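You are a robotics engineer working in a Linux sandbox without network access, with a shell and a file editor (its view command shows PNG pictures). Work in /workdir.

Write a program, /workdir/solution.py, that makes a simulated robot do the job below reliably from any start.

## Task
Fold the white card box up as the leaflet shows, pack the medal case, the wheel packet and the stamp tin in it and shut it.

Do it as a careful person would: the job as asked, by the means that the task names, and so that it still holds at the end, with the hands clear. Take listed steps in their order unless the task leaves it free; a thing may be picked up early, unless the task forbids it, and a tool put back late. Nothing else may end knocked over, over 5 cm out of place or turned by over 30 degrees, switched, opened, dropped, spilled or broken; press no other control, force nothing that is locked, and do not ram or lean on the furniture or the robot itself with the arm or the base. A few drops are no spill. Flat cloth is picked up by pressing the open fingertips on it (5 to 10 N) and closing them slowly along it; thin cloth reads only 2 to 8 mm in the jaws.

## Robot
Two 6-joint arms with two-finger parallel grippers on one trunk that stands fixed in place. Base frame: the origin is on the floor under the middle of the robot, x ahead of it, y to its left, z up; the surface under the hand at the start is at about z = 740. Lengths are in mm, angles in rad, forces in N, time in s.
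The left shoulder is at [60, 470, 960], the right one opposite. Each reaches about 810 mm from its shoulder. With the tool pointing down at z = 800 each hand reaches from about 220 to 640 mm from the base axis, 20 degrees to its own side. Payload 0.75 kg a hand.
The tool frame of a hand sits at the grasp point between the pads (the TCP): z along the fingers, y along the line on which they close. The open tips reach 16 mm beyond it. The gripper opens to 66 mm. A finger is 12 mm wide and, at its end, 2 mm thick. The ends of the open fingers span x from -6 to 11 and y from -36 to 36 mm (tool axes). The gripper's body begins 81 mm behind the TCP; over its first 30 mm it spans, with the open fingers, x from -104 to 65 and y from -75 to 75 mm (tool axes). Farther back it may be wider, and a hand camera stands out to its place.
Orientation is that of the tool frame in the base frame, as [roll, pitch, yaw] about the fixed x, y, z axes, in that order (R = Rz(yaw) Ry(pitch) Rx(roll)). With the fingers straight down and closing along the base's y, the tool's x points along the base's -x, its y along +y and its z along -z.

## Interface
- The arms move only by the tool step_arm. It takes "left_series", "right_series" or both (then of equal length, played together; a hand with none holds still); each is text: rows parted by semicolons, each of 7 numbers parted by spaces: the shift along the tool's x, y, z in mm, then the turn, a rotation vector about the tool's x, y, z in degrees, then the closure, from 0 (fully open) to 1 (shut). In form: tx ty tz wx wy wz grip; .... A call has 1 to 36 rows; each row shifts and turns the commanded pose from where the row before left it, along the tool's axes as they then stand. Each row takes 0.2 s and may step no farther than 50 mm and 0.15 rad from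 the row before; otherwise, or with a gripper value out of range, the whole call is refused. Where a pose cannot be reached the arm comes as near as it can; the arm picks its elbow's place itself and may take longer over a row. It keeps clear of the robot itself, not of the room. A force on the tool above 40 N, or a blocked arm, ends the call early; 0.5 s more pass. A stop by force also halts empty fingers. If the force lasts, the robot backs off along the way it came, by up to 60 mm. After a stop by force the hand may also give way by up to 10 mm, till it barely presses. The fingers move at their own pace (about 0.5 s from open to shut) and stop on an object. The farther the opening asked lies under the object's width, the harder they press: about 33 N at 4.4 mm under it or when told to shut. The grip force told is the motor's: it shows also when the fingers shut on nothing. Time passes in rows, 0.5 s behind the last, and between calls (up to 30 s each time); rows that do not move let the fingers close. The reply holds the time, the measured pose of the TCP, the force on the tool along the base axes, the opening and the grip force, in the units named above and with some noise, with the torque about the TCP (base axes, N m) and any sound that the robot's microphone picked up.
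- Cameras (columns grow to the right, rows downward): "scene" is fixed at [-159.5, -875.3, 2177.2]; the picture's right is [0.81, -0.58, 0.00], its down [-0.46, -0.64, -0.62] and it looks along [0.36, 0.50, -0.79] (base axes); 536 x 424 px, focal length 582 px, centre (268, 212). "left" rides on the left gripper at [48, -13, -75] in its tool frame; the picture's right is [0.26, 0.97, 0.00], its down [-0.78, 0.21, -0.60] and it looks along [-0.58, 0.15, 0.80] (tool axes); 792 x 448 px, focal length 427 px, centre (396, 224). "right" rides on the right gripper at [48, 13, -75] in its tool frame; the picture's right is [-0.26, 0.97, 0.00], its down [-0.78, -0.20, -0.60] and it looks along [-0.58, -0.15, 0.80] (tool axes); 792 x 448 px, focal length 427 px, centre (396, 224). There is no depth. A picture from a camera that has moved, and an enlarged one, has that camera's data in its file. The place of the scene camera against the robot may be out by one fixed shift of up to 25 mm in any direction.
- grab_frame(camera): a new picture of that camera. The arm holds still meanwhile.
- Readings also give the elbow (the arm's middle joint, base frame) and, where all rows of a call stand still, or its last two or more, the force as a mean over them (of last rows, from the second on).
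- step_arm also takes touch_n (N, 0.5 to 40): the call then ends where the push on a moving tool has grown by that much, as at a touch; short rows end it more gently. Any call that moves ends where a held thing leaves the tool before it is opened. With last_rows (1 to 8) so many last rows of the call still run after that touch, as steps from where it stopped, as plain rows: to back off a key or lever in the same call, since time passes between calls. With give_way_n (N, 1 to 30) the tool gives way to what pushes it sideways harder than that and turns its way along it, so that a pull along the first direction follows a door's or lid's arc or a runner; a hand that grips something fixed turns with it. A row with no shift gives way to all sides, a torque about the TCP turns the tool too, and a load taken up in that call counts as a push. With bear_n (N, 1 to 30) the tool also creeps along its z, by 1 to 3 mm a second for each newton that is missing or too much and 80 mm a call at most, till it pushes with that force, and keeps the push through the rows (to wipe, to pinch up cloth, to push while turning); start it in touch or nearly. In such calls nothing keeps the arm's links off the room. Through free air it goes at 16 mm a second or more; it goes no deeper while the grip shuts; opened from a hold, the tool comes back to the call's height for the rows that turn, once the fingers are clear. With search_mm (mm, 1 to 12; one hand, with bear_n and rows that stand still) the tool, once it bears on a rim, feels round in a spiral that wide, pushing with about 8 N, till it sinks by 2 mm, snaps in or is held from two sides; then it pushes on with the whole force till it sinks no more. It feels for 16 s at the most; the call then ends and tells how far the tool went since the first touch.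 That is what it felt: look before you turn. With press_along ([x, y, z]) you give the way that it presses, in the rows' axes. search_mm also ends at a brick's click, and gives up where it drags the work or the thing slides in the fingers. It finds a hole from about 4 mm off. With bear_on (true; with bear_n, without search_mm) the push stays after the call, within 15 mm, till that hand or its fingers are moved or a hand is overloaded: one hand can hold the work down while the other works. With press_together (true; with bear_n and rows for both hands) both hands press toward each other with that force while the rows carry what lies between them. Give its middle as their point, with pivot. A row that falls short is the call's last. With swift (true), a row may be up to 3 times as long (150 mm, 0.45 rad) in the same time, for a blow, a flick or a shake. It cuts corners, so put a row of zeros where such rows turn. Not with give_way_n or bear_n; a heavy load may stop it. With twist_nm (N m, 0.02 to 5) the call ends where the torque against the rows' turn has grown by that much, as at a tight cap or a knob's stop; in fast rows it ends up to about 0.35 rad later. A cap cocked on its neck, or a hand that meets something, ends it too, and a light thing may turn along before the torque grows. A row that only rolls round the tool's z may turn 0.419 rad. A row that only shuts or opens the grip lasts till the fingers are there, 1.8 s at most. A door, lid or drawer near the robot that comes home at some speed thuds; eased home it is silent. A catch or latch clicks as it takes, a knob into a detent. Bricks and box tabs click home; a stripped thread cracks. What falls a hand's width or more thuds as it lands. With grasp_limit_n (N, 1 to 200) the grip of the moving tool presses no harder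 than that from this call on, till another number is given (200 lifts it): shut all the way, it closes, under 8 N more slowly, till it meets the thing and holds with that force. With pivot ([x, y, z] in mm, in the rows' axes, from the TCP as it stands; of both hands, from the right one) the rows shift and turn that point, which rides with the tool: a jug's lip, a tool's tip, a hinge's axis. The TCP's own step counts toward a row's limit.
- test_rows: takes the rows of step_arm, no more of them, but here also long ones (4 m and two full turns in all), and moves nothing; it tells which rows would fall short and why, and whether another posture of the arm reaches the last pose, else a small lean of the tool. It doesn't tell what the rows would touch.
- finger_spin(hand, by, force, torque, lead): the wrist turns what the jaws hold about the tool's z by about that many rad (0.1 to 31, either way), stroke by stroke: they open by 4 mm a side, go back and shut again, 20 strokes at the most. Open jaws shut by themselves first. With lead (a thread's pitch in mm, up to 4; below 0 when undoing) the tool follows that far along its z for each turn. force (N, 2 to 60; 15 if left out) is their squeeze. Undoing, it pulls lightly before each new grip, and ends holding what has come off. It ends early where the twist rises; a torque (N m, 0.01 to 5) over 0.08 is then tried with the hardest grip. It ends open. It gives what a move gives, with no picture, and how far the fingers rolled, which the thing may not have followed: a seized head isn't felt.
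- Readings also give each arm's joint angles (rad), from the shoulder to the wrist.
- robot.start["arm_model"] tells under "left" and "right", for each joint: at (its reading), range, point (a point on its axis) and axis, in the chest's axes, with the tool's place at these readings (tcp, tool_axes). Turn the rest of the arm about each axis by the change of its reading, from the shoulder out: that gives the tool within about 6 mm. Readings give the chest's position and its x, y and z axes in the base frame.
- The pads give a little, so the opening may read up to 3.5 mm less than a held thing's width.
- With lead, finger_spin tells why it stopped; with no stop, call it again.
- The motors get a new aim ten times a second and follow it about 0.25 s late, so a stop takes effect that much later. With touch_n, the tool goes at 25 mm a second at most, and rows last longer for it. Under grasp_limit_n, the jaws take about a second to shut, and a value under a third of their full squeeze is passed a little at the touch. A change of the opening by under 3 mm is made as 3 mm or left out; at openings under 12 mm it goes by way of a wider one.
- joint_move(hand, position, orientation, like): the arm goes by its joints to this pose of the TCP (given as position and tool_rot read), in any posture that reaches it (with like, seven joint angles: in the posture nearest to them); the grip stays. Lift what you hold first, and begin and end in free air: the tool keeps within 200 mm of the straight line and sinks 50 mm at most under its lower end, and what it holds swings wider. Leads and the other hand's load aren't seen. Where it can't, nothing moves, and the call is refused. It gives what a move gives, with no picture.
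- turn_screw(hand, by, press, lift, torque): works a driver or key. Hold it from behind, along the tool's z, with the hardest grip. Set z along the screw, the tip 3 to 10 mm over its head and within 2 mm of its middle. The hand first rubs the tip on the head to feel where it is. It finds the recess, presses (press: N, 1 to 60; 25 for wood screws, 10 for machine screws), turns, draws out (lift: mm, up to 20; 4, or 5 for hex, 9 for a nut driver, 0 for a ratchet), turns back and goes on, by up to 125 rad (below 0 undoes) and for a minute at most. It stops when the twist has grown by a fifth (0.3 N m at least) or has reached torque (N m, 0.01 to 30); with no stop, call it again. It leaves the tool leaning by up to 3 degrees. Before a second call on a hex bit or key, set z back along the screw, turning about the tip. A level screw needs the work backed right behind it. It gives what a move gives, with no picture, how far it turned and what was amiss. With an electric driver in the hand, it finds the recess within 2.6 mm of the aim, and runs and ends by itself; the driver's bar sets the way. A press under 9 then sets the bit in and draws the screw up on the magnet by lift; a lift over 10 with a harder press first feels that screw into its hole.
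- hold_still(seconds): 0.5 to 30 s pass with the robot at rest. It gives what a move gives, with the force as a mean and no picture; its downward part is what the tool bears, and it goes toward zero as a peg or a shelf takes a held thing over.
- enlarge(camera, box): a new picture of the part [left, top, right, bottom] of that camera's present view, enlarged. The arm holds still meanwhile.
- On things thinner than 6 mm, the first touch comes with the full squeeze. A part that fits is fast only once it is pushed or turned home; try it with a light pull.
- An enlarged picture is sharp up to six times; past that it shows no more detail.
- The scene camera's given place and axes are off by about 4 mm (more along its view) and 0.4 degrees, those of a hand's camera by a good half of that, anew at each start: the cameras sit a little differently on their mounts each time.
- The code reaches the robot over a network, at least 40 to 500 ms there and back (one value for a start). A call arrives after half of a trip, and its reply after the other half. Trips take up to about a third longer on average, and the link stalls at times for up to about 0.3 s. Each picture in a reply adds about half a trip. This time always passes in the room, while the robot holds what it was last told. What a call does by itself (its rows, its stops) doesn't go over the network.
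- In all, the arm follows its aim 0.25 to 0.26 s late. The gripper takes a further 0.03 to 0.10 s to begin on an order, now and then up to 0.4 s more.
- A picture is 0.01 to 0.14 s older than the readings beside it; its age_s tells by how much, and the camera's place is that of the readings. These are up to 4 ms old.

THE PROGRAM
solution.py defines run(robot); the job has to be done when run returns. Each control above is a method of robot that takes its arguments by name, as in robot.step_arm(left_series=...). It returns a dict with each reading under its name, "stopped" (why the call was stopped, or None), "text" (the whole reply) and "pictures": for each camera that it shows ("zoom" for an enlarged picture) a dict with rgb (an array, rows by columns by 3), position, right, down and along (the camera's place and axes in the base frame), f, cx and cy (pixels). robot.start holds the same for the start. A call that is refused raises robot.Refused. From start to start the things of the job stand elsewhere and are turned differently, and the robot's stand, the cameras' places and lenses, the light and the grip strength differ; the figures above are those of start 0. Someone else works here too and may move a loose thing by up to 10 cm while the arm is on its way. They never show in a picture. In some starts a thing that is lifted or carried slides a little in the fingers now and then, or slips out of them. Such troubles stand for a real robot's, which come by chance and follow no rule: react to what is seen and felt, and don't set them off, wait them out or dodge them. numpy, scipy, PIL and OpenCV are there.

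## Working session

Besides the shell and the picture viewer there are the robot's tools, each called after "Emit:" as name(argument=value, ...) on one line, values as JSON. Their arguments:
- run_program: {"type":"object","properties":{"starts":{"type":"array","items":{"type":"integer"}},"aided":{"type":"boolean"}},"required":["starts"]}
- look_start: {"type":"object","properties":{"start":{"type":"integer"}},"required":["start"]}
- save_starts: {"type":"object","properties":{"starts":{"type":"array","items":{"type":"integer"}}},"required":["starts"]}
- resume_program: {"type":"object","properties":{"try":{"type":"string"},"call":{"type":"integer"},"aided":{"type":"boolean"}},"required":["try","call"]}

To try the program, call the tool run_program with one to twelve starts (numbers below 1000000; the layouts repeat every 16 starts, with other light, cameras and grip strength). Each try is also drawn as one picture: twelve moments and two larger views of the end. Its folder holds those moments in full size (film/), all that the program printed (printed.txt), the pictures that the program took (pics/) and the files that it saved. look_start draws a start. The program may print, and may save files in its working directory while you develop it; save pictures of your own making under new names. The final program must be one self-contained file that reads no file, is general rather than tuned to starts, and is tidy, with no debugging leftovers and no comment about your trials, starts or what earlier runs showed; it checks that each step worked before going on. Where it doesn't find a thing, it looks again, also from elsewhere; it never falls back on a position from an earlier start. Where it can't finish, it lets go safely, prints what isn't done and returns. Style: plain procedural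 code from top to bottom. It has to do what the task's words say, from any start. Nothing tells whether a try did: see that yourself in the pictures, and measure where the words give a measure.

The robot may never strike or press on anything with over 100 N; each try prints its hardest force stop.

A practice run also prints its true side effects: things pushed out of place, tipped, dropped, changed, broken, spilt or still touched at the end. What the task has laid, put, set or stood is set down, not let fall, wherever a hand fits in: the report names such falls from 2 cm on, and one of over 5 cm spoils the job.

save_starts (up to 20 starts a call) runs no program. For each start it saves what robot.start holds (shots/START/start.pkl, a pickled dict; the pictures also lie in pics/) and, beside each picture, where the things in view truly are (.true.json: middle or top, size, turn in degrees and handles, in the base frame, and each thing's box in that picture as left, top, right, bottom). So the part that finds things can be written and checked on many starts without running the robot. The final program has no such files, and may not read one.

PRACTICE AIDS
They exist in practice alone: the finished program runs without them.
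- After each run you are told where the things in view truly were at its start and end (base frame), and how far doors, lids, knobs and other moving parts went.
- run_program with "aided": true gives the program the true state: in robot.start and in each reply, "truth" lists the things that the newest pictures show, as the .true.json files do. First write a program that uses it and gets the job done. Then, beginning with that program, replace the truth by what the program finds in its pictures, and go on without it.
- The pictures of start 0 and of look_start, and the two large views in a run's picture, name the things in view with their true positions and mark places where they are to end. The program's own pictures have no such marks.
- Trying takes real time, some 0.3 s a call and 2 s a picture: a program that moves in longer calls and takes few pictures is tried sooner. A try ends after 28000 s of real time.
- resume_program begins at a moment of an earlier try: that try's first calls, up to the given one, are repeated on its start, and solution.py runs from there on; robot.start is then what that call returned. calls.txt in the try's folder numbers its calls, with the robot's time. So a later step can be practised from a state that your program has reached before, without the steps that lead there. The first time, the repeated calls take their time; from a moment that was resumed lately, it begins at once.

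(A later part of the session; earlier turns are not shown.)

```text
truly, at the start (base frame, mm): white card box middle [417.0, 15.0, 741.0], turned 21.0 degrees; medal case middle [570.0, -329.0, 750.0], turned -107.0 degrees; white card box inside top [416.0, 17.0, 743.0], turned 21.0 degrees; wheel packet middle [283.0, 394.0, 750.0], turned -119.0 degrees; stamp tin middle [459.0, -278.0, 749.0], turned -36.0 degrees; white card box back wall middle [379.0, 114.0, 741.0], turned to -0.0 degrees (shut 90.0, open 0.0); white card box left back ear middle [276.0, 73.0, 741.0], turned to 0.0 degrees (shut 90.0, open 0.0); white card box lid middle [342.0, 207.0, 741.0], turned to 0.0 degrees (shut 90.0, open 0.0); white card box left lid wing middle [248.0, 174.0, 741.0], turned to 0.0 degrees (shut 90.0, open 0.0); white card box left side middle [314.0, -25.0, 741.0], turned to 0.0 degrees (shut 90.0, open 0.0); white card box right back ear middle [482.0, 153.0, 741.0], turned to 0.0 degrees (shut 90.0, open 0.0); white card box right lid wing middle [435.0, 247.0, 741.0], turned to 0.0 degrees (shut 90.0, open 0.0); white card box left front ear middle [353.0, -125.0, 741.0], turned to -0.0 degrees (shut 90.0, open 0.0); white card box lid flap middle [308.0, 297.0, 741.0], turned to 0.0 degrees (shut 90.0, open 0.0); white card box right side middle [520.0, 55.0, 741.0], turned to 0.0 degrees (shut 90.0, open 0.0); white card box front wall middle [455.0, -83.0, 741.0], turned to -0.0 degrees (shut 90.0, open 0.0)
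truly, at the end (base frame, mm): white card box middle [377.0, 50.0, 741.0], turned -10.0 degrees; white card box inside top [377.0, 52.0, 743.0], turned -10.0 degrees; wheel packet middle [355.0, 87.0, 753.0], turned 170.0 degrees; stamp tin middle [340.0, 31.0, 752.0], turned -8.0 degrees; white card box left back ear middle [332.0, 137.0, 766.0], turned to 89.7 degrees (shut 90.0, open 0.0); white card box back wall middle [391.0, 131.0, 766.0], turned to 87.6 degrees (shut 90.0, open 0.0); white card box right back ear middle [449.0, 117.0, 766.0], turned to 89.7 degrees (shut 90.0, open 0.0)
truly, parts that move: white card box back wall turns from 90 (shut) to 0 (open) degrees: -0 at the start, -5.4 to 90.7 on the way, 87.6 at the end; white card box left back ear turns from 90 (shut) to 0 (open) degrees: 0 at the start, -5.1 to 162.3 on the way, 89.7 at the end; white card box lid turns from 90 (shut) to 0 (open) degrees: 0 at the start, 0 to 94.9 on the way, 94.9 at the end; white card box left lid wing turns from 90 (shut) to 0 (open) degrees: 0 at the start, 0 to 156.6 on the way, 93.4 at the end; white card box left side turns from 90 (shut) to 0 (open) degrees: 0 at the start, 0 to 92 on the way, 89.7 at the end; white card box right back ear turns from 90 (shut) to 0 (open) degrees: 0 at the start, -5 to 157 on the way, 89.7 at the end; white card box right lid wing turns from 90 (shut) to 0 (open) degrees: 0 at the start, 0 to 158.6 on the way, 94.6 at the end; white card box left front ear turns from 90 (shut) to 0 (open) degrees: -0 at the start, -2.2 to 157.3 on the way, 89.6 at the end

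start 224: the program ran to its end; ended at 2738 s after 752 calls; force stops 1, the hardest at 40 N; side effects: none; picture: runs/113_start224/film.png
truly, at the start (base frame, mm): white card box middle [442.0, -85.0, 741.0], turned 19.0 degrees; medal case middle [433.0, -365.0, 750.0], turned 126.0 degrees; white card box inside top [442.0, -83.0, 743.0], turned 19.0 degrees; wheel packet middle [363.0, 377.0, 750.0], turned -149.0 degrees; stamp tin middle [539.0, -334.0, 749.0], turned -153.0 degrees; white card box inner wall middle [493.0, -236.0, 741.0], turned to 0.0 degrees (shut 90.0, open 0.0); white card box wall top middle [485.0, -211.0, 741.0], turned to -0.0 degrees (shut 90.0, open 0.0); white card box left lid wing middle [280.0, 82.0, 741.0], turned to 0.0 degrees (shut 90.0, open 0.0); white card box left back ear middle [304.0, -20.0, 741.0], turned to 0.0 degrees (shut 90.0, open 0.0); white card box left front ear middle [372.0, -222.0, 741.0], turned to -0.0 degrees (shut 90.0, open 0.0); white card box front wall middle [476.0, -185.0, 741.0], turned to -0.0 degrees (shut 90.0, open 0.0); white card box lid middle [376.0, 111.0, 741.0], turned to 0.0 degrees (shut 90.0, open 0.0); white card box back wall middle [408.0, 16.0, 741.0], turned to -0.0 degrees (shut 90.0, open 0.0); white card box left side middle [337.0, -120.0, 741.0], turned to 0.0 degrees (shut 90.0, open 0.0); white card box lid flap middle [346.0, 202.0, 741.0], turned to 0.0 degrees (shut 90.0, open 0.0); white card box right front ear middle [581.0, -151.0, 741.0], turned to -0.0 degrees (shut 90.0, open 0.0)
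truly, at the end (base frame, mm): white card box middle [378.0, 47.0, 741.0], turned -11.0 degrees; medal case middle [415.0, 20.0, 753.0], turned 168.0 degrees; white card box inside top [378.0, 49.0, 743.0], turned -11.0 degrees; stamp tin middle [340.0, 29.0, 752.0], turned 170.0 degrees; white card box left back ear middle [335.0, 136.0, 766.0], turned to 89.6 degrees (shut 90.0, open 0.0); white card box back wall middle [394.0, 128.0, 766.0], turned to 87.6 degrees (shut 90.0, open 0.0)
truly, parts that move: white card box inner wall turns from 90 (shut) to 0 (open) degrees: 0 at the start, -1.8 to 116.8 on the way, 97.3 at the end; white card box wall top turns from 90 (shut) to 0 (open) degrees: -0 at the start, -2.2 to 114 on the way, 81.7 at the end; white card box left lid wing turns from 90 (shut) to 0 (open) degrees: 0 at the start, -0.1 to 156.5 on the way, 93.5 at the end; white card box left back ear turns from 90 (shut) to 0 (open) degrees: 0 at the start, -4.5 to 156.7 on the way, 89.6 at the end; white card box left front ear turns from 90 (shut) to 0 (open) degrees: -0 at the start, -0.8 to 159.7 on the way, 89.6 at the end; white card box front wall turns from 90 (shut) to 0 (open) degrees: -0 at the start, -5.1 to 92.4 on the way, 89.5 at the end; white card box lid turns from 90 (shut) to 0 (open) degrees: 0 at the start, 0 to 94.9 on the way, 94.9 at the end; white card box back wall turns from 90 (shut) to 0 (open) degrees: -0 at the start, -4.6 to 90.6 on the way, 87.6 at the end
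Trying to lock the front wall: stopped in row 2 (right hand): the force on the tool passed its limit at 40 N (the readings are from after the stop); the commanded pose is now the measured one.

start 225: the program ran to its end; ended at 2793 s after 740 calls; force stops 0; side effects: none; picture: runs/113_start225/film.png
truly, at the start (base frame, mm): white card box middle [512.0, 189.0, 741.0], turned 9.0 degrees; medal case middle [432.0, -158.0, 750.0], turned -52.0 degrees; white card box inside top [512.0, 191.0, 743.0], turned 9.0 degrees; wheel packet middle [333.0, 485.0, 750.0], turned 73.0 degrees; stamp tin middle [598.0, -265.0, 749.0], turned -85.0 degrees; white card box left front ear middle [420.0, 66.0, 741.0], turned to -0.0 degrees (shut 90.0, open 0.0); white card box left back ear middle [387.0, 276.0, 741.0], turned to 0.0 degrees (shut 90.0, open 0.0); white card box left side middle [403.0, 172.0, 741.0], turned to 0.0 degrees (shut 90.0, open 0.0); white card box inner wall middle [537.0, 31.0, 741.0], turned to 0.0 degrees (shut 90.0, open 0.0); white card box wall top middle [533.0, 58.0, 741.0], turned to -0.0 degrees (shut 90.0, open 0.0); white card box back wall middle [496.0, 294.0, 741.0], turned to -0.0 degrees (shut 90.0, open 0.0); white card box front wall middle [529.0, 85.0, 741.0], turned to -0.0 degrees (shut 90.0, open 0.0); white card box left lid wing middle [381.0, 381.0, 741.0], turned to 0.0 degrees (shut 90.0, open 0.0); white card box lid middle [480.0, 393.0, 741.0], turned to 0.0 degrees (shut 90.0, open 0.0); white card box right back ear middle [605.0, 310.0, 741.0], turned to 0.0 degrees (shut 90.0, open 0.0); white card box right side middle [622.0, 207.0, 741.0], turned to 0.0 degrees (shut 90.0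, open 0.0)
truly, at the end (base frame, mm): white card box middle [413.0, -19.0, 741.0], turned -11.0 degrees; medal case middle [450.0, -47.0, 753.0], turned -10.0 degrees; white card box inside top [414.0, -17.0, 743.0], turned -11.0 degrees; wheel packet middle [395.0, 18.0, 753.0], turned -11.0 degrees; white card box wall top middle [399.0, -96.0, 790.0], turned to 81.5 degrees (shut 90.0, open 0.0); white card box front wall middle [398.0, -99.0, 766.0], turned to 89.5 degrees (shut 90.0, open 0.0); white card box inner wall middle [400.0, -92.0, 767.0], turned to 97.5 degrees (shut 90.0, open 0.0); white card box right front ear middle [455.0, -106.0, 766.0], turned to 89.6 degrees (shut 90.0, open 0.0); white card box left front ear middle [342.0, -85.0, 766.0], turned to 89.6 degrees (shut 90.0, open 0.0); white card box lid flap middle [400.0, -88.0, 763.0], turned to 84.8 degrees (shut 90.0, open 0.0)
truly, parts that move: white card box left front ear turns from 90 (shut) to 0 (open) degrees: -0 at the start, -2 to 159.1 on the way, 89.6 at the end; white card box left back ear turns from 90 (shut) to 0 (open) degrees: 0 at the start, -5.5 to 160.2 on the way, 89.5 at the end; white card box left side turns from 90 (shut) to 0 (open) degrees: 0 at the start, 0 to 92 on the way, 89.6 at the end; white card box inner wall turns from 90 (shut) to 0 (open) degrees: 0 at the start, -2 to 109.8 on the way, 97.5 at the end; white card box wall top turns from 90 (shut) to 0 (open) degrees: -0 at the start, -2.4 to 114.5 on the way, 81.5 at the end; white card box back wall turns from 90 (shut) to 0 (open) degrees: -0 at the start, -4.3 to 90.7 on the way, 87.5 at the end; white card box front wall turns from 90 (shut) to 0 (open) degrees: -0 at the start, -6 to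 91.8 on the way, 89.5 at the end; white card box left lid wing turns from 90 (shut) to 0 (open) degrees: 0 at the start, 0 to 154.3 on the way, 91.9 at the end

start 226: the program ran to its end; ended at 2367 s after 677 calls; force stops 0; side effects: none; picture: runs/113_start226/film.png
truly, at the start (base frame, mm): white card box middle [414.0, -88.0, 741.0], turned -7.0 degrees; medal case middle [407.0, -317.0, 750.0], turned -31.0 degrees; white card box inside top [414.0, -86.0, 743.0], turned -7.0 degrees; wheel packet middle [445.0, 371.0, 750.0], turned 53.0 degrees; stamp tin middle [566.0, -305.0, 749.0], turned -22.0 degrees; white card box left lid wing middle [342.0, 133.0, 741.0], turned to 0.0 degrees (shut 90.0, open 0.0); white card box left back ear middle [318.0, 31.0, 741.0], turned to 0.0 degrees (shut 90.0, open 0.0); white card box lid middle [441.0, 117.0, 741.0], turned to 0.0 degrees (shut 90.0, open 0.0); white card box back wall middle [428.0, 17.0, 741.0], turned to -0.0 degrees (shut 90.0, open 0.0); white card box lid flap middle [453.0, 212.0, 741.0], turned to 0.0 degrees (shut 90.0, open 0.0); white card box left side middle [304.0, -73.0, 741.0], turned to 0.0 degrees (shut 90.0, open 0.0); white card box right lid wing middle [541.0, 107.0, 741.0], turned to 0.0 degrees (shut 90.0, open 0.0); white card box inner wall middle [393.0, -247.0, 741.0], turned to 0.0 degrees (shut 90.0, open 0.0); white card box wall top middle [397.0, -220.0, 741.0], turned to -0.0 degrees (shut 90.0, open 0.0); white card box left front ear middle [291.0, -180.0, 741.0], turned to -0.0 degrees (shut 90.0, open 0.0); white card box front wall middle [401.0, -193.0, 741.0], turned to -0.0 degrees (shut 90.0, open 0.0)
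truly, at the end (base frame, mm): white card box middle [403.0, -13.0, 741.0], turned -24.0 degrees; medal case middle [435.0, -50.0, 753.0], turned 64.0 degrees; white card box inside top [404.0, -12.0, 743.0], turned -24.0 degrees; wheel packet middle [399.0, 25.0, 753.0], turned -24.0 degrees; stamp tin middle [363.0, -21.0, 752.0], turned -23.0 degrees; white card box wall top middle [371.0, -85.0, 790.0], turned to 82.8 degrees (shut 90.0, open 0.0); white card box right front ear middle [423.0, -108.0, 766.0], turned to 89.6 degrees (shut 90.0, open 0.0); white card box front wall middle [370.0, -88.0, 766.0], turned to 89.4 degrees (shut 90.0, open 0.0); white card box left back ear middle [381.0, 83.0, 766.0], turned to 89.6 degrees (shut 90.0, open 0.0); white card box inner wall middle [373.0, -82.0, 767.0], turned to 96.3 degrees (shut 90.0, open 0.0)
truly, parts that move: white card box left lid wing turns from 90 (shut) to 0 (open) degrees: 0 at the start, 0 to 154.2 on the way, 92.3 at the end; white card box left back ear turns from 90 (shut) to 0 (open) degrees: 0 at the start, -5.8 to 161 on the way, 89.6 at the end; white card box lid turns from 90 (shut) to 0 (open) degrees: 0 at the start, 0 to 94.9 on the way, 94.9 at the end; white card box back wall turns from 90 (shut) to 0 (open) degrees: -0 at the start, -4.3 to 90.6 on the way, 87.5 at the end; white card box lid flap turns from 90 (shut) to 0 (open) degrees: 0 at the start, -0.4 to 107.7 on the way, 84.8 at the end; white card box left side turns from 90 (shut) to 0 (open) degrees: 0 at the start, 0 to 92 on the way, 89.7 at the end; white card box right lid wing turns from 90 (shut) to 0 (open) degrees: 0 at the start, 0 to 157.8 on the way, 94.4 at the end; white card box inner wall turns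 from 90 (shut) to 0 (open) degrees: 0 at the start, -2 to 111.7 on the way, 96.3 at the end
Trying to pack the medal case: stopped in row 16 (right hand): the held thing left the tool; the commanded pose is now the measured one.

start 227: the program ran to its end; ended at 2339 s after 656 calls; force stops 0; side effects: none; picture: runs/113_start227/film.png
truly, at the start (base frame, mm): white card box middle [440.0, -101.0, 741.0], turned -5.0 degrees; medal case middle [295.0, -313.0, 750.0], turned 61.0 degrees; white card box inside top [440.0, -99.0, 743.0], turned -5.0 degrees; wheel packet middle [620.0, 256.0, 750.0], turned -31.0 degrees; stamp tin middle [438.0, -396.0, 749.0], turned 29.0 degrees; white card box left back ear middle [338.0, 13.0, 741.0], turned to 0.0 degrees (shut 90.0, open 0.0); white card box inner wall middle [427.0, -260.0, 741.0], turned to 0.0 degrees (shut 90.0, open 0.0); white card box left lid wing middle [357.0, 116.0, 741.0], turned to 0.0 degrees (shut 90.0, open 0.0); white card box left front ear middle [321.0, -199.0, 741.0], turned to -0.0 degrees (shut 90.0, open 0.0); white card box wall top middle [429.0, -234.0, 741.0], turned to -0.0 degrees (shut 90.0, open 0.0); white card box back wall middle [448.0, 5.0, 741.0], turned to -0.0 degrees (shut 90.0, open 0.0); white card box front wall middle [431.0, -206.0, 741.0], turned to -0.0 degrees (shut 90.0, open 0.0); white card box lid middle [457.0, 105.0, 741.0], turned to 0.0 degrees (shut 90.0, open 0.0); white card box left side middle [329.0, -92.0, 741.0], turned to 0.0 degrees (shut 90.0, open 0.0); white card box lid flap middle [464.0, 200.0, 741.0], turned to 0.0 degrees (shut 90.0, open 0.0); white card box right front ear middle [541.0, -217.0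, 741.0], turned to -0.0 degrees (shut 90.0, open 0.0)
truly, at the end (base frame, mm): white card box middle [413.0, -56.0, 741.0], turned -12.0 degrees; medal case middle [454.0, -83.0, 753.0], turned 79.0 degrees; white card box inside top [414.0, -54.0, 743.0], turned -12.0 degrees; wheel packet middle [397.0, -17.0, 753.0], turned -12.0 degrees; white card box wall top middle [397.0, -132.0, 790.0], turned to 81.5 degrees (shut 90.0, open 0.0); white card box front wall middle [397.0, -136.0, 766.0], turned to 89.5 degrees (shut 90.0, open 0.0); white card box inner wall middle [398.0, -129.0, 767.0], turned to 97.6 degrees (shut 90.0, open 0.0); white card box left front ear middle [341.0, -121.0, 766.0], turned to 89.6 degrees (shut 90.0, open 0.0); white card box right front ear middle [454.0, -144.0, 766.0], turned to 89.6 degrees (shut 90.0, open 0.0); white card box lid flap middle [399.0, -124.0, 763.0], turned to 84.8 degrees (shut 90.0, open 0.0)
truly, parts that move: white card box left back ear turns from 90 (shut) to 0 (open) degrees: 0 at the start, -4.9 to 159.6 on the way, 89.7 at the end; white card box inner wall turns from 90 (shut) to 0 (open) degrees: 0 at the start, -1.9 to 107.2 on the way, 97.6 at the end; white card box left lid wing turns from 90 (shut) to 0 (open) degrees: 0 at the start, 0 to 153.4 on the way, 91.5 at the end; white card box left front ear turns from 90 (shut) to 0 (open) degrees: -0 at the start, -1.8 to 157.9 on the way, 89.6 at the end; white card box wall top turns from 90 (shut) to 0 (open) degrees: -0 at the start, -2.3 to 112.5 on the way, 81.5 at the end; white card box back wall turns from 90 (shut) to 0 (open) degrees: -0 at the start, -3.6 to 90.6 on the way, 87.6 at the end; white card box front wall turns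 from 90 (shut) to 0 (open) degrees: -0 at the start, -5.5 to 92 on the way, 89.5 at the end; white card box lid turns from 90 (shut) to 0 (open) degrees: 0 at the start, 0 to 94.9 on the way, 94.9 at the end
```

```bash
cd /workdir; cat > tool/ends.py <<'P'
import sys,glob
from PIL import Image, ImageDraw
ds=sorted(glob.glob('/workdir/runs/%s_start*'%sys.argv[1])); n=6
W=Image.new('RGB',(n*260,((len(ds)+n-1)//n)*2*250))
for k,d in enumerate(ds):
    fs=sorted(glob.glob(d+'/pics/*.png'),key=lambda f:int(f.split('/')[-1].split('_')[0]))
    for j,f in enumerate((fs[-3],fs[-1])):
        im=Image.open(f).crop((200,0,600,385)).resize((260,250)); ImageDraw.Draw(im).text((5,5),d[-3:]+' '+f.split('/')[-1],fill='red'); W.paste(im,(k%n*260,(k//n*2+j)*250))
W.save('/workdir/pics/s.png')
P
python3 tool/ends.py 113
```

```text
(no output)
```

View /workdir/pics/s.png

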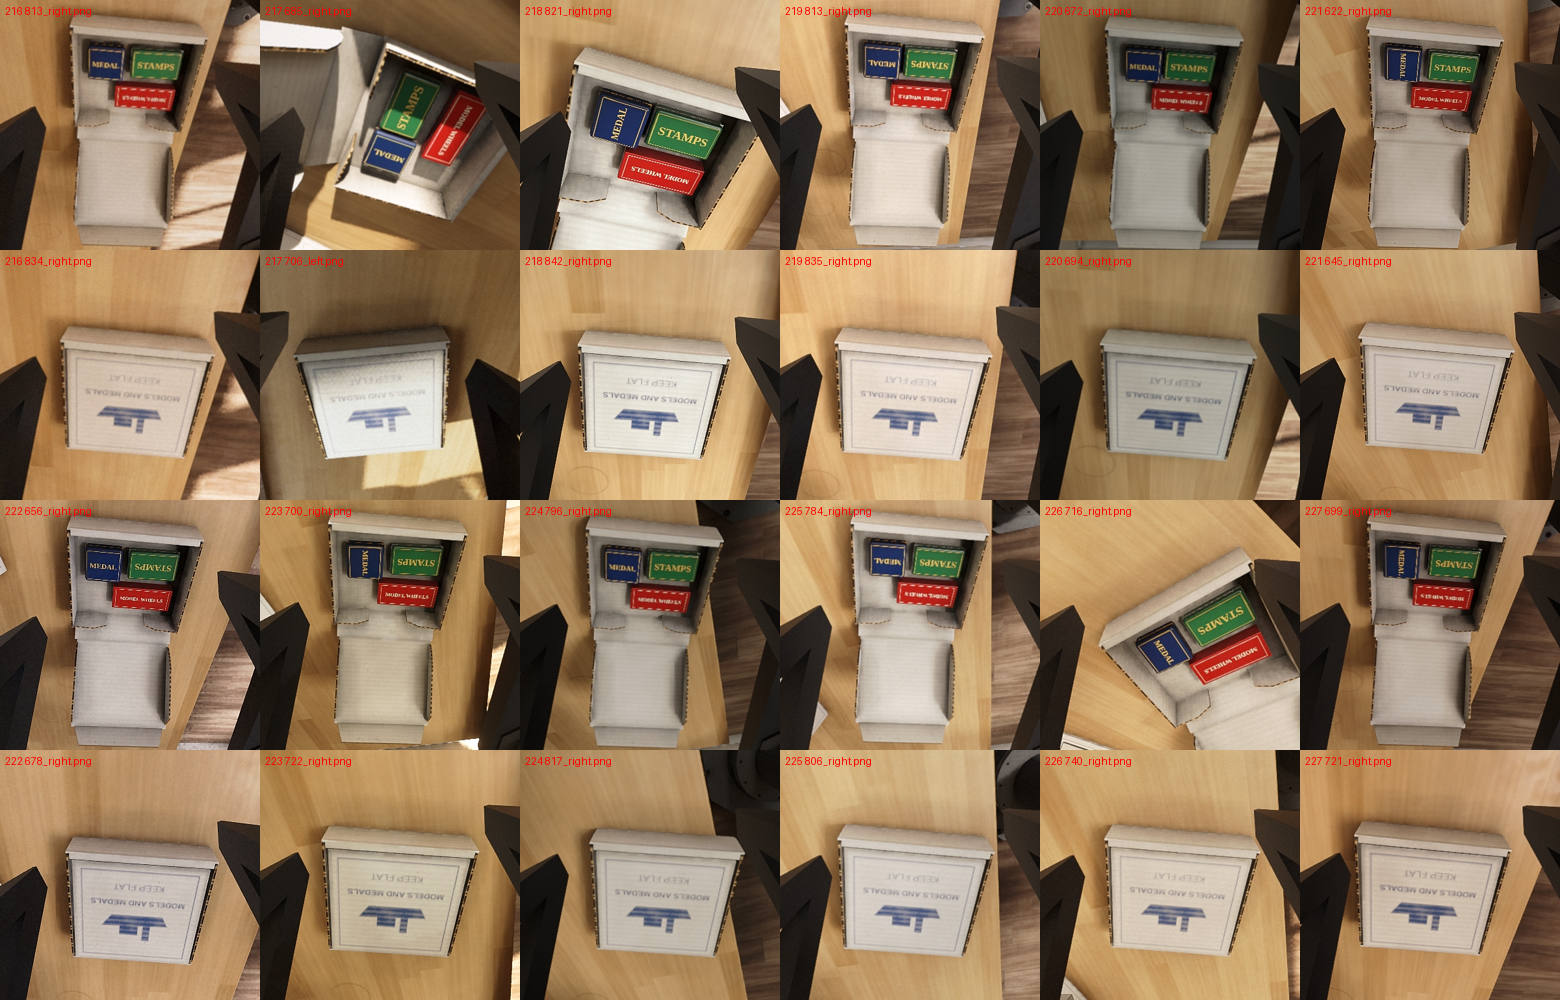

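```bash
cd /workdir; cmp solution.py solution_113.py && echo same; grep -nE '#' solution.py | grep -v -- '-----' | cut -c1-150; grep -n 'print(' solution.py; python3 - <<'P'
import ast,re
s=open('solution.py').read(); t=ast.parse(s)
names=[n.name for n in t.body if isinstance(n,(ast.FunctionDef,ast.ClassDef))]+[x.id for n in t.body if isinstance(n,ast.Assign) for tg in n.targets for x in ast.walk(tg) if isinstance(x,ast.Name)]
print('unused:',[n for n in names if len(re.findall(r'\b%s\b'%n,s))<2], 'dups:',{n for n in names if names.count(n)>1})
P
```

```text
same
15:TIP = 16.0                                  # the finger tips reach this far beyond the TCP
22:state = {}                                  # everything that is known about the robot and the room
109:# Box frame: origin on the table under the middle of the base, y toward the lid, z up.
128:# name: the panel it hangs on, a point on the crease, the crease's direction, the outline when flat
360:# How large the errors tend to be: a camera's shift and turn and, for an arm, its six joint offsets and three sags.
577:# A shape is the box's x, y and yaw (degrees), the angles of FOLDS ('top' stands for top and inner together), and the
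578:# shift along x and y by which the two hands' cameras disagree.
741:    # An upright lid fills the pictures, and can look much the same with the base in several places under it.
753:# A pose is (TCP, tool axes, opening, push): the push is the force that the finger tips are to exert there.
756:# The hand as balls (x, y, z, radius) in the tool frame; a finger's y counts from its pad.
766:EASY, HARD = 12.0, 40.0                     # costs up to which a plan is good, and is still tried
901:# How far each joint comes to rest from its command, after moving up and after moving down.
904:LAG_PER_LOAD = np.radians([0, 0.21, 0, 0, 0, 0])      # more after moving down, for each N m at the shoulder
905:STIFFNESS = vec(72, 265, 240, 70, 70, 20) * 1000      # of the joints, in N mm a radian
1315:# Points on the edges of the shut fingers, from the middle of their tips.
1950:    # A tip that drags on the table jams, so it comes up to the edge just above where it has felt the table.
2118:        # Rocking the squeezing hand upright lifts the tabs over the base; rocking it back draws them into the slots.
2304:    # The flap rubs on the guiding finger, which keeps its distance from the pushing hand as the box slides with that.
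2331:            print('Trying to %s: %s.' % (what, trouble))
2411:        print('Stopped: %s. Not done: %s.' % (reason, ', '.join(what for _, what in parts)))
2416:        print('The hands are not parked: %s.' % reason)
unused: ['run'] dups: set()
```

Emit:
run_program(starts=[228,229,230,231], aided=false)

```text
start 228: the program ran to its end; ended at 2783 s after 793 calls; force stops 2, the hardest at 40 N; side effects: none; picture: runs/114_start228/film.png
truly, at the start (base frame, mm): white card box middle [408.0, 31.0, 741.0], turned 29.0 degrees; medal case middle [399.0, -229.0, 750.0], turned -80.0 degrees; white card box inside top [407.0, 32.0, 743.0], turned 29.0 degrees; wheel packet middle [389.0, 464.0, 750.0], turned -15.0 degrees; stamp tin middle [528.0, -261.0, 749.0], turned 75.0 degrees; white card box lid middle [308.0, 211.0, 741.0], turned to -0.0 degrees (shut 90.0, open 0.0); white card box right lid wing middle [395.0, 262.0, 741.0], turned to 0.0 degrees (shut 90.0, open 0.0); white card box back wall middle [357.0, 123.0, 741.0], turned to -0.0 degrees (shut 90.0, open 0.0); white card box right back ear middle [454.0, 176.0, 741.0], turned to 0.0 degrees (shut 90.0, open 0.0); white card box lid flap middle [262.0, 295.0, 741.0], turned to 0.0 degrees (shut 90.0, open 0.0); white card box left lid wing middle [219.0, 165.0, 741.0], turned to 0.0 degrees (shut 90.0, open 0.0); white card box left front ear middle [363.0, -117.0, 741.0], turned to -0.0 degrees (shut 90.0, open 0.0); white card box left back ear middle [260.0, 69.0, 741.0], turned to 0.0 degrees (shut 90.0, open 0.0); white card box right side middle [505.0, 84.0, 741.0], turned to 0.0 degrees (shut 90.0, open 0.0); white card box left side middle [311.0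, -23.0, 741.0], turned to 0.0 degrees (shut 90.0, open 0.0); white card box front wall middle [459.0, -62.0, 741.0], turned to -0.0 degrees (shut 90.0, open 0.0)
truly, at the end (base frame, mm): white card box middle [406.0, -12.0, 741.0], turned -11.0 degrees; medal case middle [444.0, -39.0, 753.0], turned -12.0 degrees; white card box inside top [407.0, -11.0, 743.0], turned -11.0 degrees; white card box wall top middle [392.0, -89.0, 790.0], turned to 81.7 degrees (shut 90.0, open 0.0); white card box front wall middle [391.0, -93.0, 766.0], turned to 89.5 degrees (shut 90.0, open 0.0); white card box inner wall middle [392.0, -86.0, 767.0], turned to 97.4 degrees (shut 90.0, open 0.0); white card box right front ear middle [448.0, -100.0, 766.0], turned to 89.6 degrees (shut 90.0, open 0.0); white card box left front ear middle [335.0, -79.0, 766.0], turned to 89.6 degrees (shut 90.0, open 0.0); white card box lid flap middle [393.0, -81.0, 763.0], turned to 84.7 degrees (shut 90.0, open 0.0); white card box left back ear middle [363.0, 76.0, 766.0], turned to 89.6 degrees (shut 90.0, open 0.0)
truly, parts that move: white card box lid turns from 90 (shut) to 0 (open) degrees: -0 at the start, -0 to 94.9 on the way, 94.9 at the end; white card box right lid wing turns from 90 (shut) to 0 (open) degrees: 0 at the start, 0 to 155.6 on the way, 92.7 at the end; white card box back wall turns from 90 (shut) to 0 (open) degrees: -0 at the start, -5.1 to 90.7 on the way, 87.5 at the end; white card box right back ear turns from 90 (shut) to 0 (open) degrees: 0 at the start, -4.4 to 156.8 on the way, 89.6 at the end; white card box lid flap turns from 90 (shut) to 0 (open) degrees: 0 at the start, -1 to 107.3 on the way, 84.7 at the end; white card box left lid wing turns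 from 90 (shut) to 0 (open) degrees: 0 at the start, 0 to 154.9 on the way, 92.3 at the end; white card box left front ear turns from 90 (shut) to 0 (open) degrees: -0 at the start, -0.7 to 157.2 on the way, 89.6 at the end; white card box left back ear turns from 90 (shut) to 0 (open) degrees: 0 at the start, -3.9 to 161.8 on the way, 89.6 at the end
Trying to put the stamp tin aside: stopped in row 24 (right hand): the held thing left the tool; the commanded pose is now the measured one.
Trying to lock the front wall: stopped in row 3 (right hand): the force on the tool passed its limit at 40 N (the readings are from after the stop); the commanded pose is now the measured one.
Trying to lock the front wall: stopped in row 4 (right hand): the force on the tool passed its limit at 40 N (the readings are from after the stop); the commanded pose is now the measured one.

start 229: the program ran to its end; ended at 2368 s after 673 calls; force stops 0; side effects: none; picture: runs/114_start229/film.png
truly, at the start (base frame, mm): white card box middle [413.0, 124.0, 741.0], turned 34.0 degrees; medal case middle [284.0, -183.0, 750.0], turned -1.0 degrees; white card box inside top [412.0, 125.0, 743.0], turned 34.0 degrees; wheel packet middle [446.0, 453.0, 750.0], turned 131.0 degrees; stamp tin middle [378.0, -250.0, 749.0], turned -82.0 degrees; white card box left front ear middle [382.0, -27.0, 741.0], turned to -0.0 degrees (shut 90.0, open 0.0); white card box back wall middle [354.0, 212.0, 741.0], turned to -0.0 degrees (shut 90.0, open 0.0); white card box left side middle [322.0, 62.0, 741.0], turned to 0.0 degrees (shut 90.0, open 0.0); white card box lid middle [298.0, 295.0, 741.0], turned to 0.0 degrees (shut 90.0, open 0.0); white card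 box front wall middle [473.0, 36.0, 741.0], turned to -0.0 degrees (shut 90.0, open 0.0); white card box wall top middle [488.0, 13.0, 741.0], turned to -0.0 degrees (shut 90.0, open 0.0); white card box right back ear middle [446.0, 273.0, 741.0], turned to 0.0 degrees (shut 90.0, open 0.0); white card box inner wall middle [503.0, -9.0, 741.0], turned to 0.0 degrees (shut 90.0, open 0.0); white card box left back ear middle [263.0, 149.0, 741.0], turned to 0.0 degrees (shut 90.0, open 0.0); white card box right lid wing middle [380.0, 354.0, 741.0], turned to 0.0 degrees (shut 90.0, open 0.0); white card box left lid wing middle [213.0, 241.0, 741.0], turned to 0.0 degrees (shut 90.0, open 0.0)
truly, at the end (base frame, mm): white card box middle [410.0, -52.0, 741.0], turned -13.0 degrees; white card box inside top [411.0, -50.0, 743.0], turned -13.0 degrees; wheel packet middle [398.0, -13.0, 753.0], turned -13.0 degrees; stamp tin middle [370.0, -69.0, 752.0], turned 167.0 degrees; white card box wall top middle [393.0, -128.0, 790.0], turned to 82.8 degrees (shut 90.0, open 0.0); white card box front wall middle [392.0, -132.0, 766.0], turned to 89.5 degrees (shut 90.0, open 0.0); white card box inner wall middle [394.0, -125.0, 767.0], turned to 97.5 degrees (shut 90.0, open 0.0); white card box right front ear middle [449.0, -141.0, 766.0], turned to 89.6 degrees (shut 90.0, open 0.0); white card box left front ear middle [337.0, -115.0, 766.0], turned to 89.6 degrees (shut 90.0, open 0.0); white card box lid flap middle [395.0, -121.0, 763.0], turned to 84.1 degrees (shut 90.0, open 0.0)
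truly, parts that move: white card box left front ear turns from 90 (shut) to 0 (open) degrees: -0 at the start, -2.6 to 156.2 on the way, 89.6 at the end; white card box back wall turns from 90 (shut) to 0 (open) degrees: -0 at the start, -3.3 to 90.6 on the way, 88.1 at the end; white card box left side turns from 90 (shut) to 0 (open) degrees: 0 at the start, 0 to 92 on the way, 89.6 at the end; white card box lid turns from 90 (shut) to 0 (open) degrees: 0 at the start, 0 to 94.4 on the way, 94.4 at the end; white card box front wall turns from 90 (shut) to 0 (open) degrees: -0 at the start, -6.6 to 91.7 on the way, 89.5 at the end; white card box wall top turns from 90 (shut) to 0 (open) degrees: -0 at the start, -3.1 to 118.9 on the way, 82.8 at the end; white card box right back ear turns from 90 (shut) to 0 (open) degrees: 0 at the start, -4.5 to 152.7 on the way, 89.4 at the end; white card box inner wall turns from 90 (shut) to 0 (open) degrees: 0 at the start, -2.5 to 110.4 on the way, 97.5 at the end

start 230: the program ran to its end; ended at 2292 s after 617 calls; force stops 0; side effects: none; picture: runs/114_start230/film.png
truly, at the start (base frame, mm): white card box middle [419.0, -78.0, 741.0], turned -4.0 degrees; medal case middle [338.0, -354.0, 750.0], turned -72.0 degrees; white card box inside top [420.0, -76.0, 743.0], turned -4.0 degrees; wheel packet middle [406.0, 296.0, 750.0], turned -54.0 degrees; stamp tin middle [500.0, -464.0, 749.0], turned -7.0 degrees; white card box inner wall middle [409.0, -238.0, 741.0], turned to 0.0 degrees (shut 90.0, open 0.0); white card box wall top middle [410.0, -211.0, 741.0], turned to -0.0 degrees (shut 90.0, open 0.0); white card box front wall middle [412.0, -184.0, 741.0], turned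 to -0.0 degrees (shut 90.0, open 0.0); white card box left back ear middle [317.0, 34.0, 741.0], turned to 0.0 degrees (shut 90.0, open 0.0); white card box right front ear middle [522.0, -193.0, 741.0], turned to -0.0 degrees (shut 90.0, open 0.0); white card box left front ear middle [302.0, -178.0, 741.0], turned to -0.0 degrees (shut 90.0, open 0.0); white card box left side middle [309.0, -71.0, 741.0], turned to 0.0 degrees (shut 90.0, open 0.0); white card box left lid wing middle [334.0, 138.0, 741.0], turned to 0.0 degrees (shut 90.0, open 0.0); white card box back wall middle [427.0, 27.0, 741.0], turned to -0.0 degrees (shut 90.0, open 0.0); white card box lid middle [434.0, 128.0, 741.0], turned to -0.0 degrees (shut 90.0, open 0.0); white card box right side middle [530.0, -86.0, 741.0], turned to 0.0 degrees (shut 90.0, open 0.0)
truly, at the end (base frame, mm): white card box middle [411.0, -48.0, 741.0], turned -12.0 degrees; medal case middle [450.0, -77.0, 753.0], turned -13.0 degrees; white card box inside top [411.0, -46.0, 743.0], turned -12.0 degrees; wheel packet middle [394.0, -11.0, 753.0], turned -12.0 degrees; white card box wall top middle [394.0, -125.0, 790.0], turned to 84.1 degrees (shut 90.0, open 0.0); white card box front wall middle [394.0, -128.0, 766.0], turned to 89.4 degrees (shut 90.0, open 0.0); white card box inner wall middle [395.0, -121.0, 767.0], turned to 95.0 degrees (shut 90.0, open 0.0); white card box right front ear middle [451.0, -136.0, 766.0], turned to 89.6 degrees (shut 90.0, open 0.0); white card box left front ear middle [338.0, -113.0, 766.0], turned to 89.6 degrees (shut 90.0, open 0.0); white card box lid flap middle [396.0, -116.0, 763.0], turned to 84.7 degrees (shut 90.0, open 0.0)
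truly, parts that move: white card box inner wall turns from 90 (shut) to 0 (open) degrees: 0 at the start, -1.8 to 112.6 on the way, 95 at the end; white card box wall top turns from 90 (shut) to 0 (open) degrees: -0 at the start, -2.3 to 110.5 on the way, 84.1 at the end; white card box front wall turns from 90 (shut) to 0 (open) degrees: -0 at the start, -5.4 to 91.7 on the way, 89.4 at the end; white card box left back ear turns from 90 (shut) to 0 (open) degrees: 0 at the start, -5.6 to 158 on the way, 89.5 at the end; white card box right front ear turns from 90 (shut) to 0 (open) degrees: -0 at the start, -2 to 157.9 on the way, 89.6 at the end; white card box left front ear turns from 90 (shut) to 0 (open) degrees: -0 at the start, -2 to 157.6 on the way, 89.6 at the end; white card box left side turns from 90 (shut) to 0 (open) degrees: 0 at the start, 0 to 92 on the way, 89.6 at the end; white card box left lid wing turns from 90 (shut) to 0 (open) degrees: 0 at the start, 0 to 154.6 on the way, 92.2 at the end

start 231: the program ran to its end; ended at 2401 s after 626 calls; force stops 0; side effects: none; picture: runs/114_start231/film.png
truly, at the start (base frame, mm): white card box middle [413.0, -3.0, 741.0], turned -165.0 degrees; medal case middle [308.0, -363.0, 750.0], turned -111.0 degrees; white card box inside top [413.0, -5.0, 743.0], turned -165.0 degrees; wheel packet middle [431.0, 272.0, 750.0], turned -121.0 degrees; stamp tin middle [405.0, -373.0, 749.0], turned -21.0 degrees; white card box right side middle [306.0, -31.0, 741.0], turned to 0.0 degrees (shut 90.0, open 0.0); white card box front wall middle [386.0, 99.0, 741.0], turned to -0.0 degrees (shut 90.0, open 0.0); white card box right front ear middle [279.0, 73.0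, 741.0], turned to -0.0 degrees (shut 90.0, open 0.0); white card box wall top middle [379.0, 126.0, 741.0], turned to -0.0 degrees (shut 90.0, open 0.0); white card box inner wall middle [372.0, 152.0, 741.0], turned to 0.0 degrees (shut 90.0, open 0.0); white card box back wall middle [440.0, -105.0, 741.0], turned to -0.0 degrees (shut 90.0, open 0.0); white card box right back ear middle [333.0, -133.0, 741.0], turned to 0.0 degrees (shut 90.0, open 0.0); white card box left side middle [520.0, 26.0, 741.0], turned to 0.0 degrees (shut 90.0, open 0.0); white card box left front ear middle [492.0, 129.0, 741.0], turned to -0.0 degrees (shut 90.0, open 0.0); white card box right lid wing middle [370.0, -231.0, 741.0], turned to 0.0 degrees (shut 90.0, open 0.0); white card box left back ear middle [547.0, -76.0, 741.0], turned to 0.0 degrees (shut 90.0, open 0.0)
truly, at the end (base frame, mm): white card box middle [410.0, 5.0, 741.0], turned 180.0 degrees; medal case middle [449.0, -25.0, 753.0], turned 0.0 degrees; stamp tin middle [378.0, -29.0, 752.0], turned 0.0 degrees; white card box wall top middle [410.0, 83.0, 790.0], turned to 81.4 degrees (shut 90.0, open 0.0); white card box right front ear middle [353.0, 83.0, 766.0], turned to 89.6 degrees (shut 90.0, open 0.0); white card box front wall middle [410.0, 87.0, 766.0], turned to 89.5 degrees (shut 90.0, open 0.0); white card box inner wall middle [410.0, 79.0, 767.0], turned to 97.7 degrees (shut 90.0, open 0.0); white card box lid flap middle [410.0, 75.0, 763.0], turned to 84.8 degrees (shut 90.0, open 0.0)
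truly, parts that move: white card box right side turns from 90 (shut) to 0 (open) degrees: 0 at the start, 0 to 138 on the way, 89.6 at the end; white card box front wall turns from 90 (shut) to 0 (open) degrees: -0 at the start, -7.1 to 91.7 on the way, 89.5 at the end; white card box right front ear turns from 90 (shut) to 0 (open) degrees: -0 at the start, -2.3 to 159.7 on the way, 89.6 at the end; white card box wall top turns from 90 (shut) to 0 (open) degrees: -0 at the start, -3.3 to 113.9 on the way, 81.4 at the end; white card box inner wall turns from 90 (shut) to 0 (open) degrees: 0 at the start, -2.7 to 110 on the way, 97.7 at the end; white card box back wall turns from 90 (shut) to 0 (open) degrees: -0 at the start, -3.9 to 90.6 on the way, 87.6 at the end; white card box right back ear turns from 90 (shut) to 0 (open) degrees: 0 at the start, -5.1 to 157.1 on the way, 89.4 at the end; white card box left side turns from 90 (shut) to 0 (open) degrees: 0 at the start, 0 to 92 on the way, 89.6 at the end
```

```bash
cd /workdir; cmp solution.py solution_113.py && echo "solution.py is the tested build"; python3 tool/ends.py 114; grep -c . runs/11[34]_start*/printed.txt | grep -v ':0'; grep -l Stopped runs/11[34]_start*/printed.txt
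```

```text
solution.py is the tested build
runs/113_start218/printed.txt:2
runs/113_start219/printed.txt:1
runs/113_start220/printed.txt:1
runs/113_start224/printed.txt:1
runs/113_start226/printed.txt:1
runs/114_start228/printed.txt:3
```

View /workdir/pics/s.png

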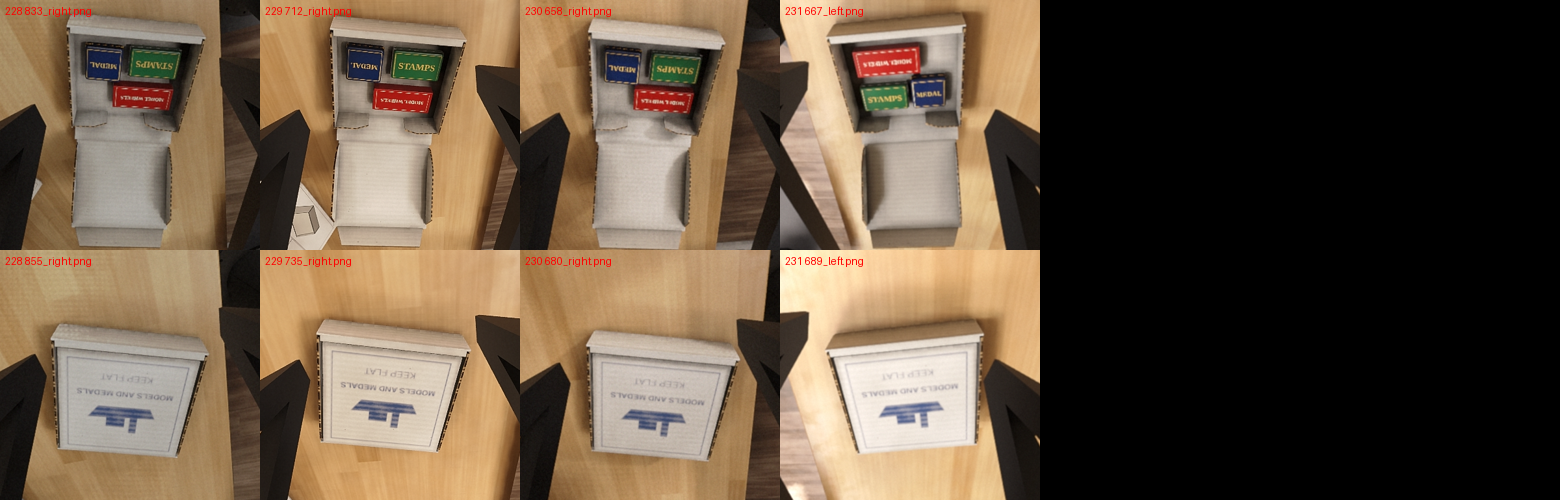

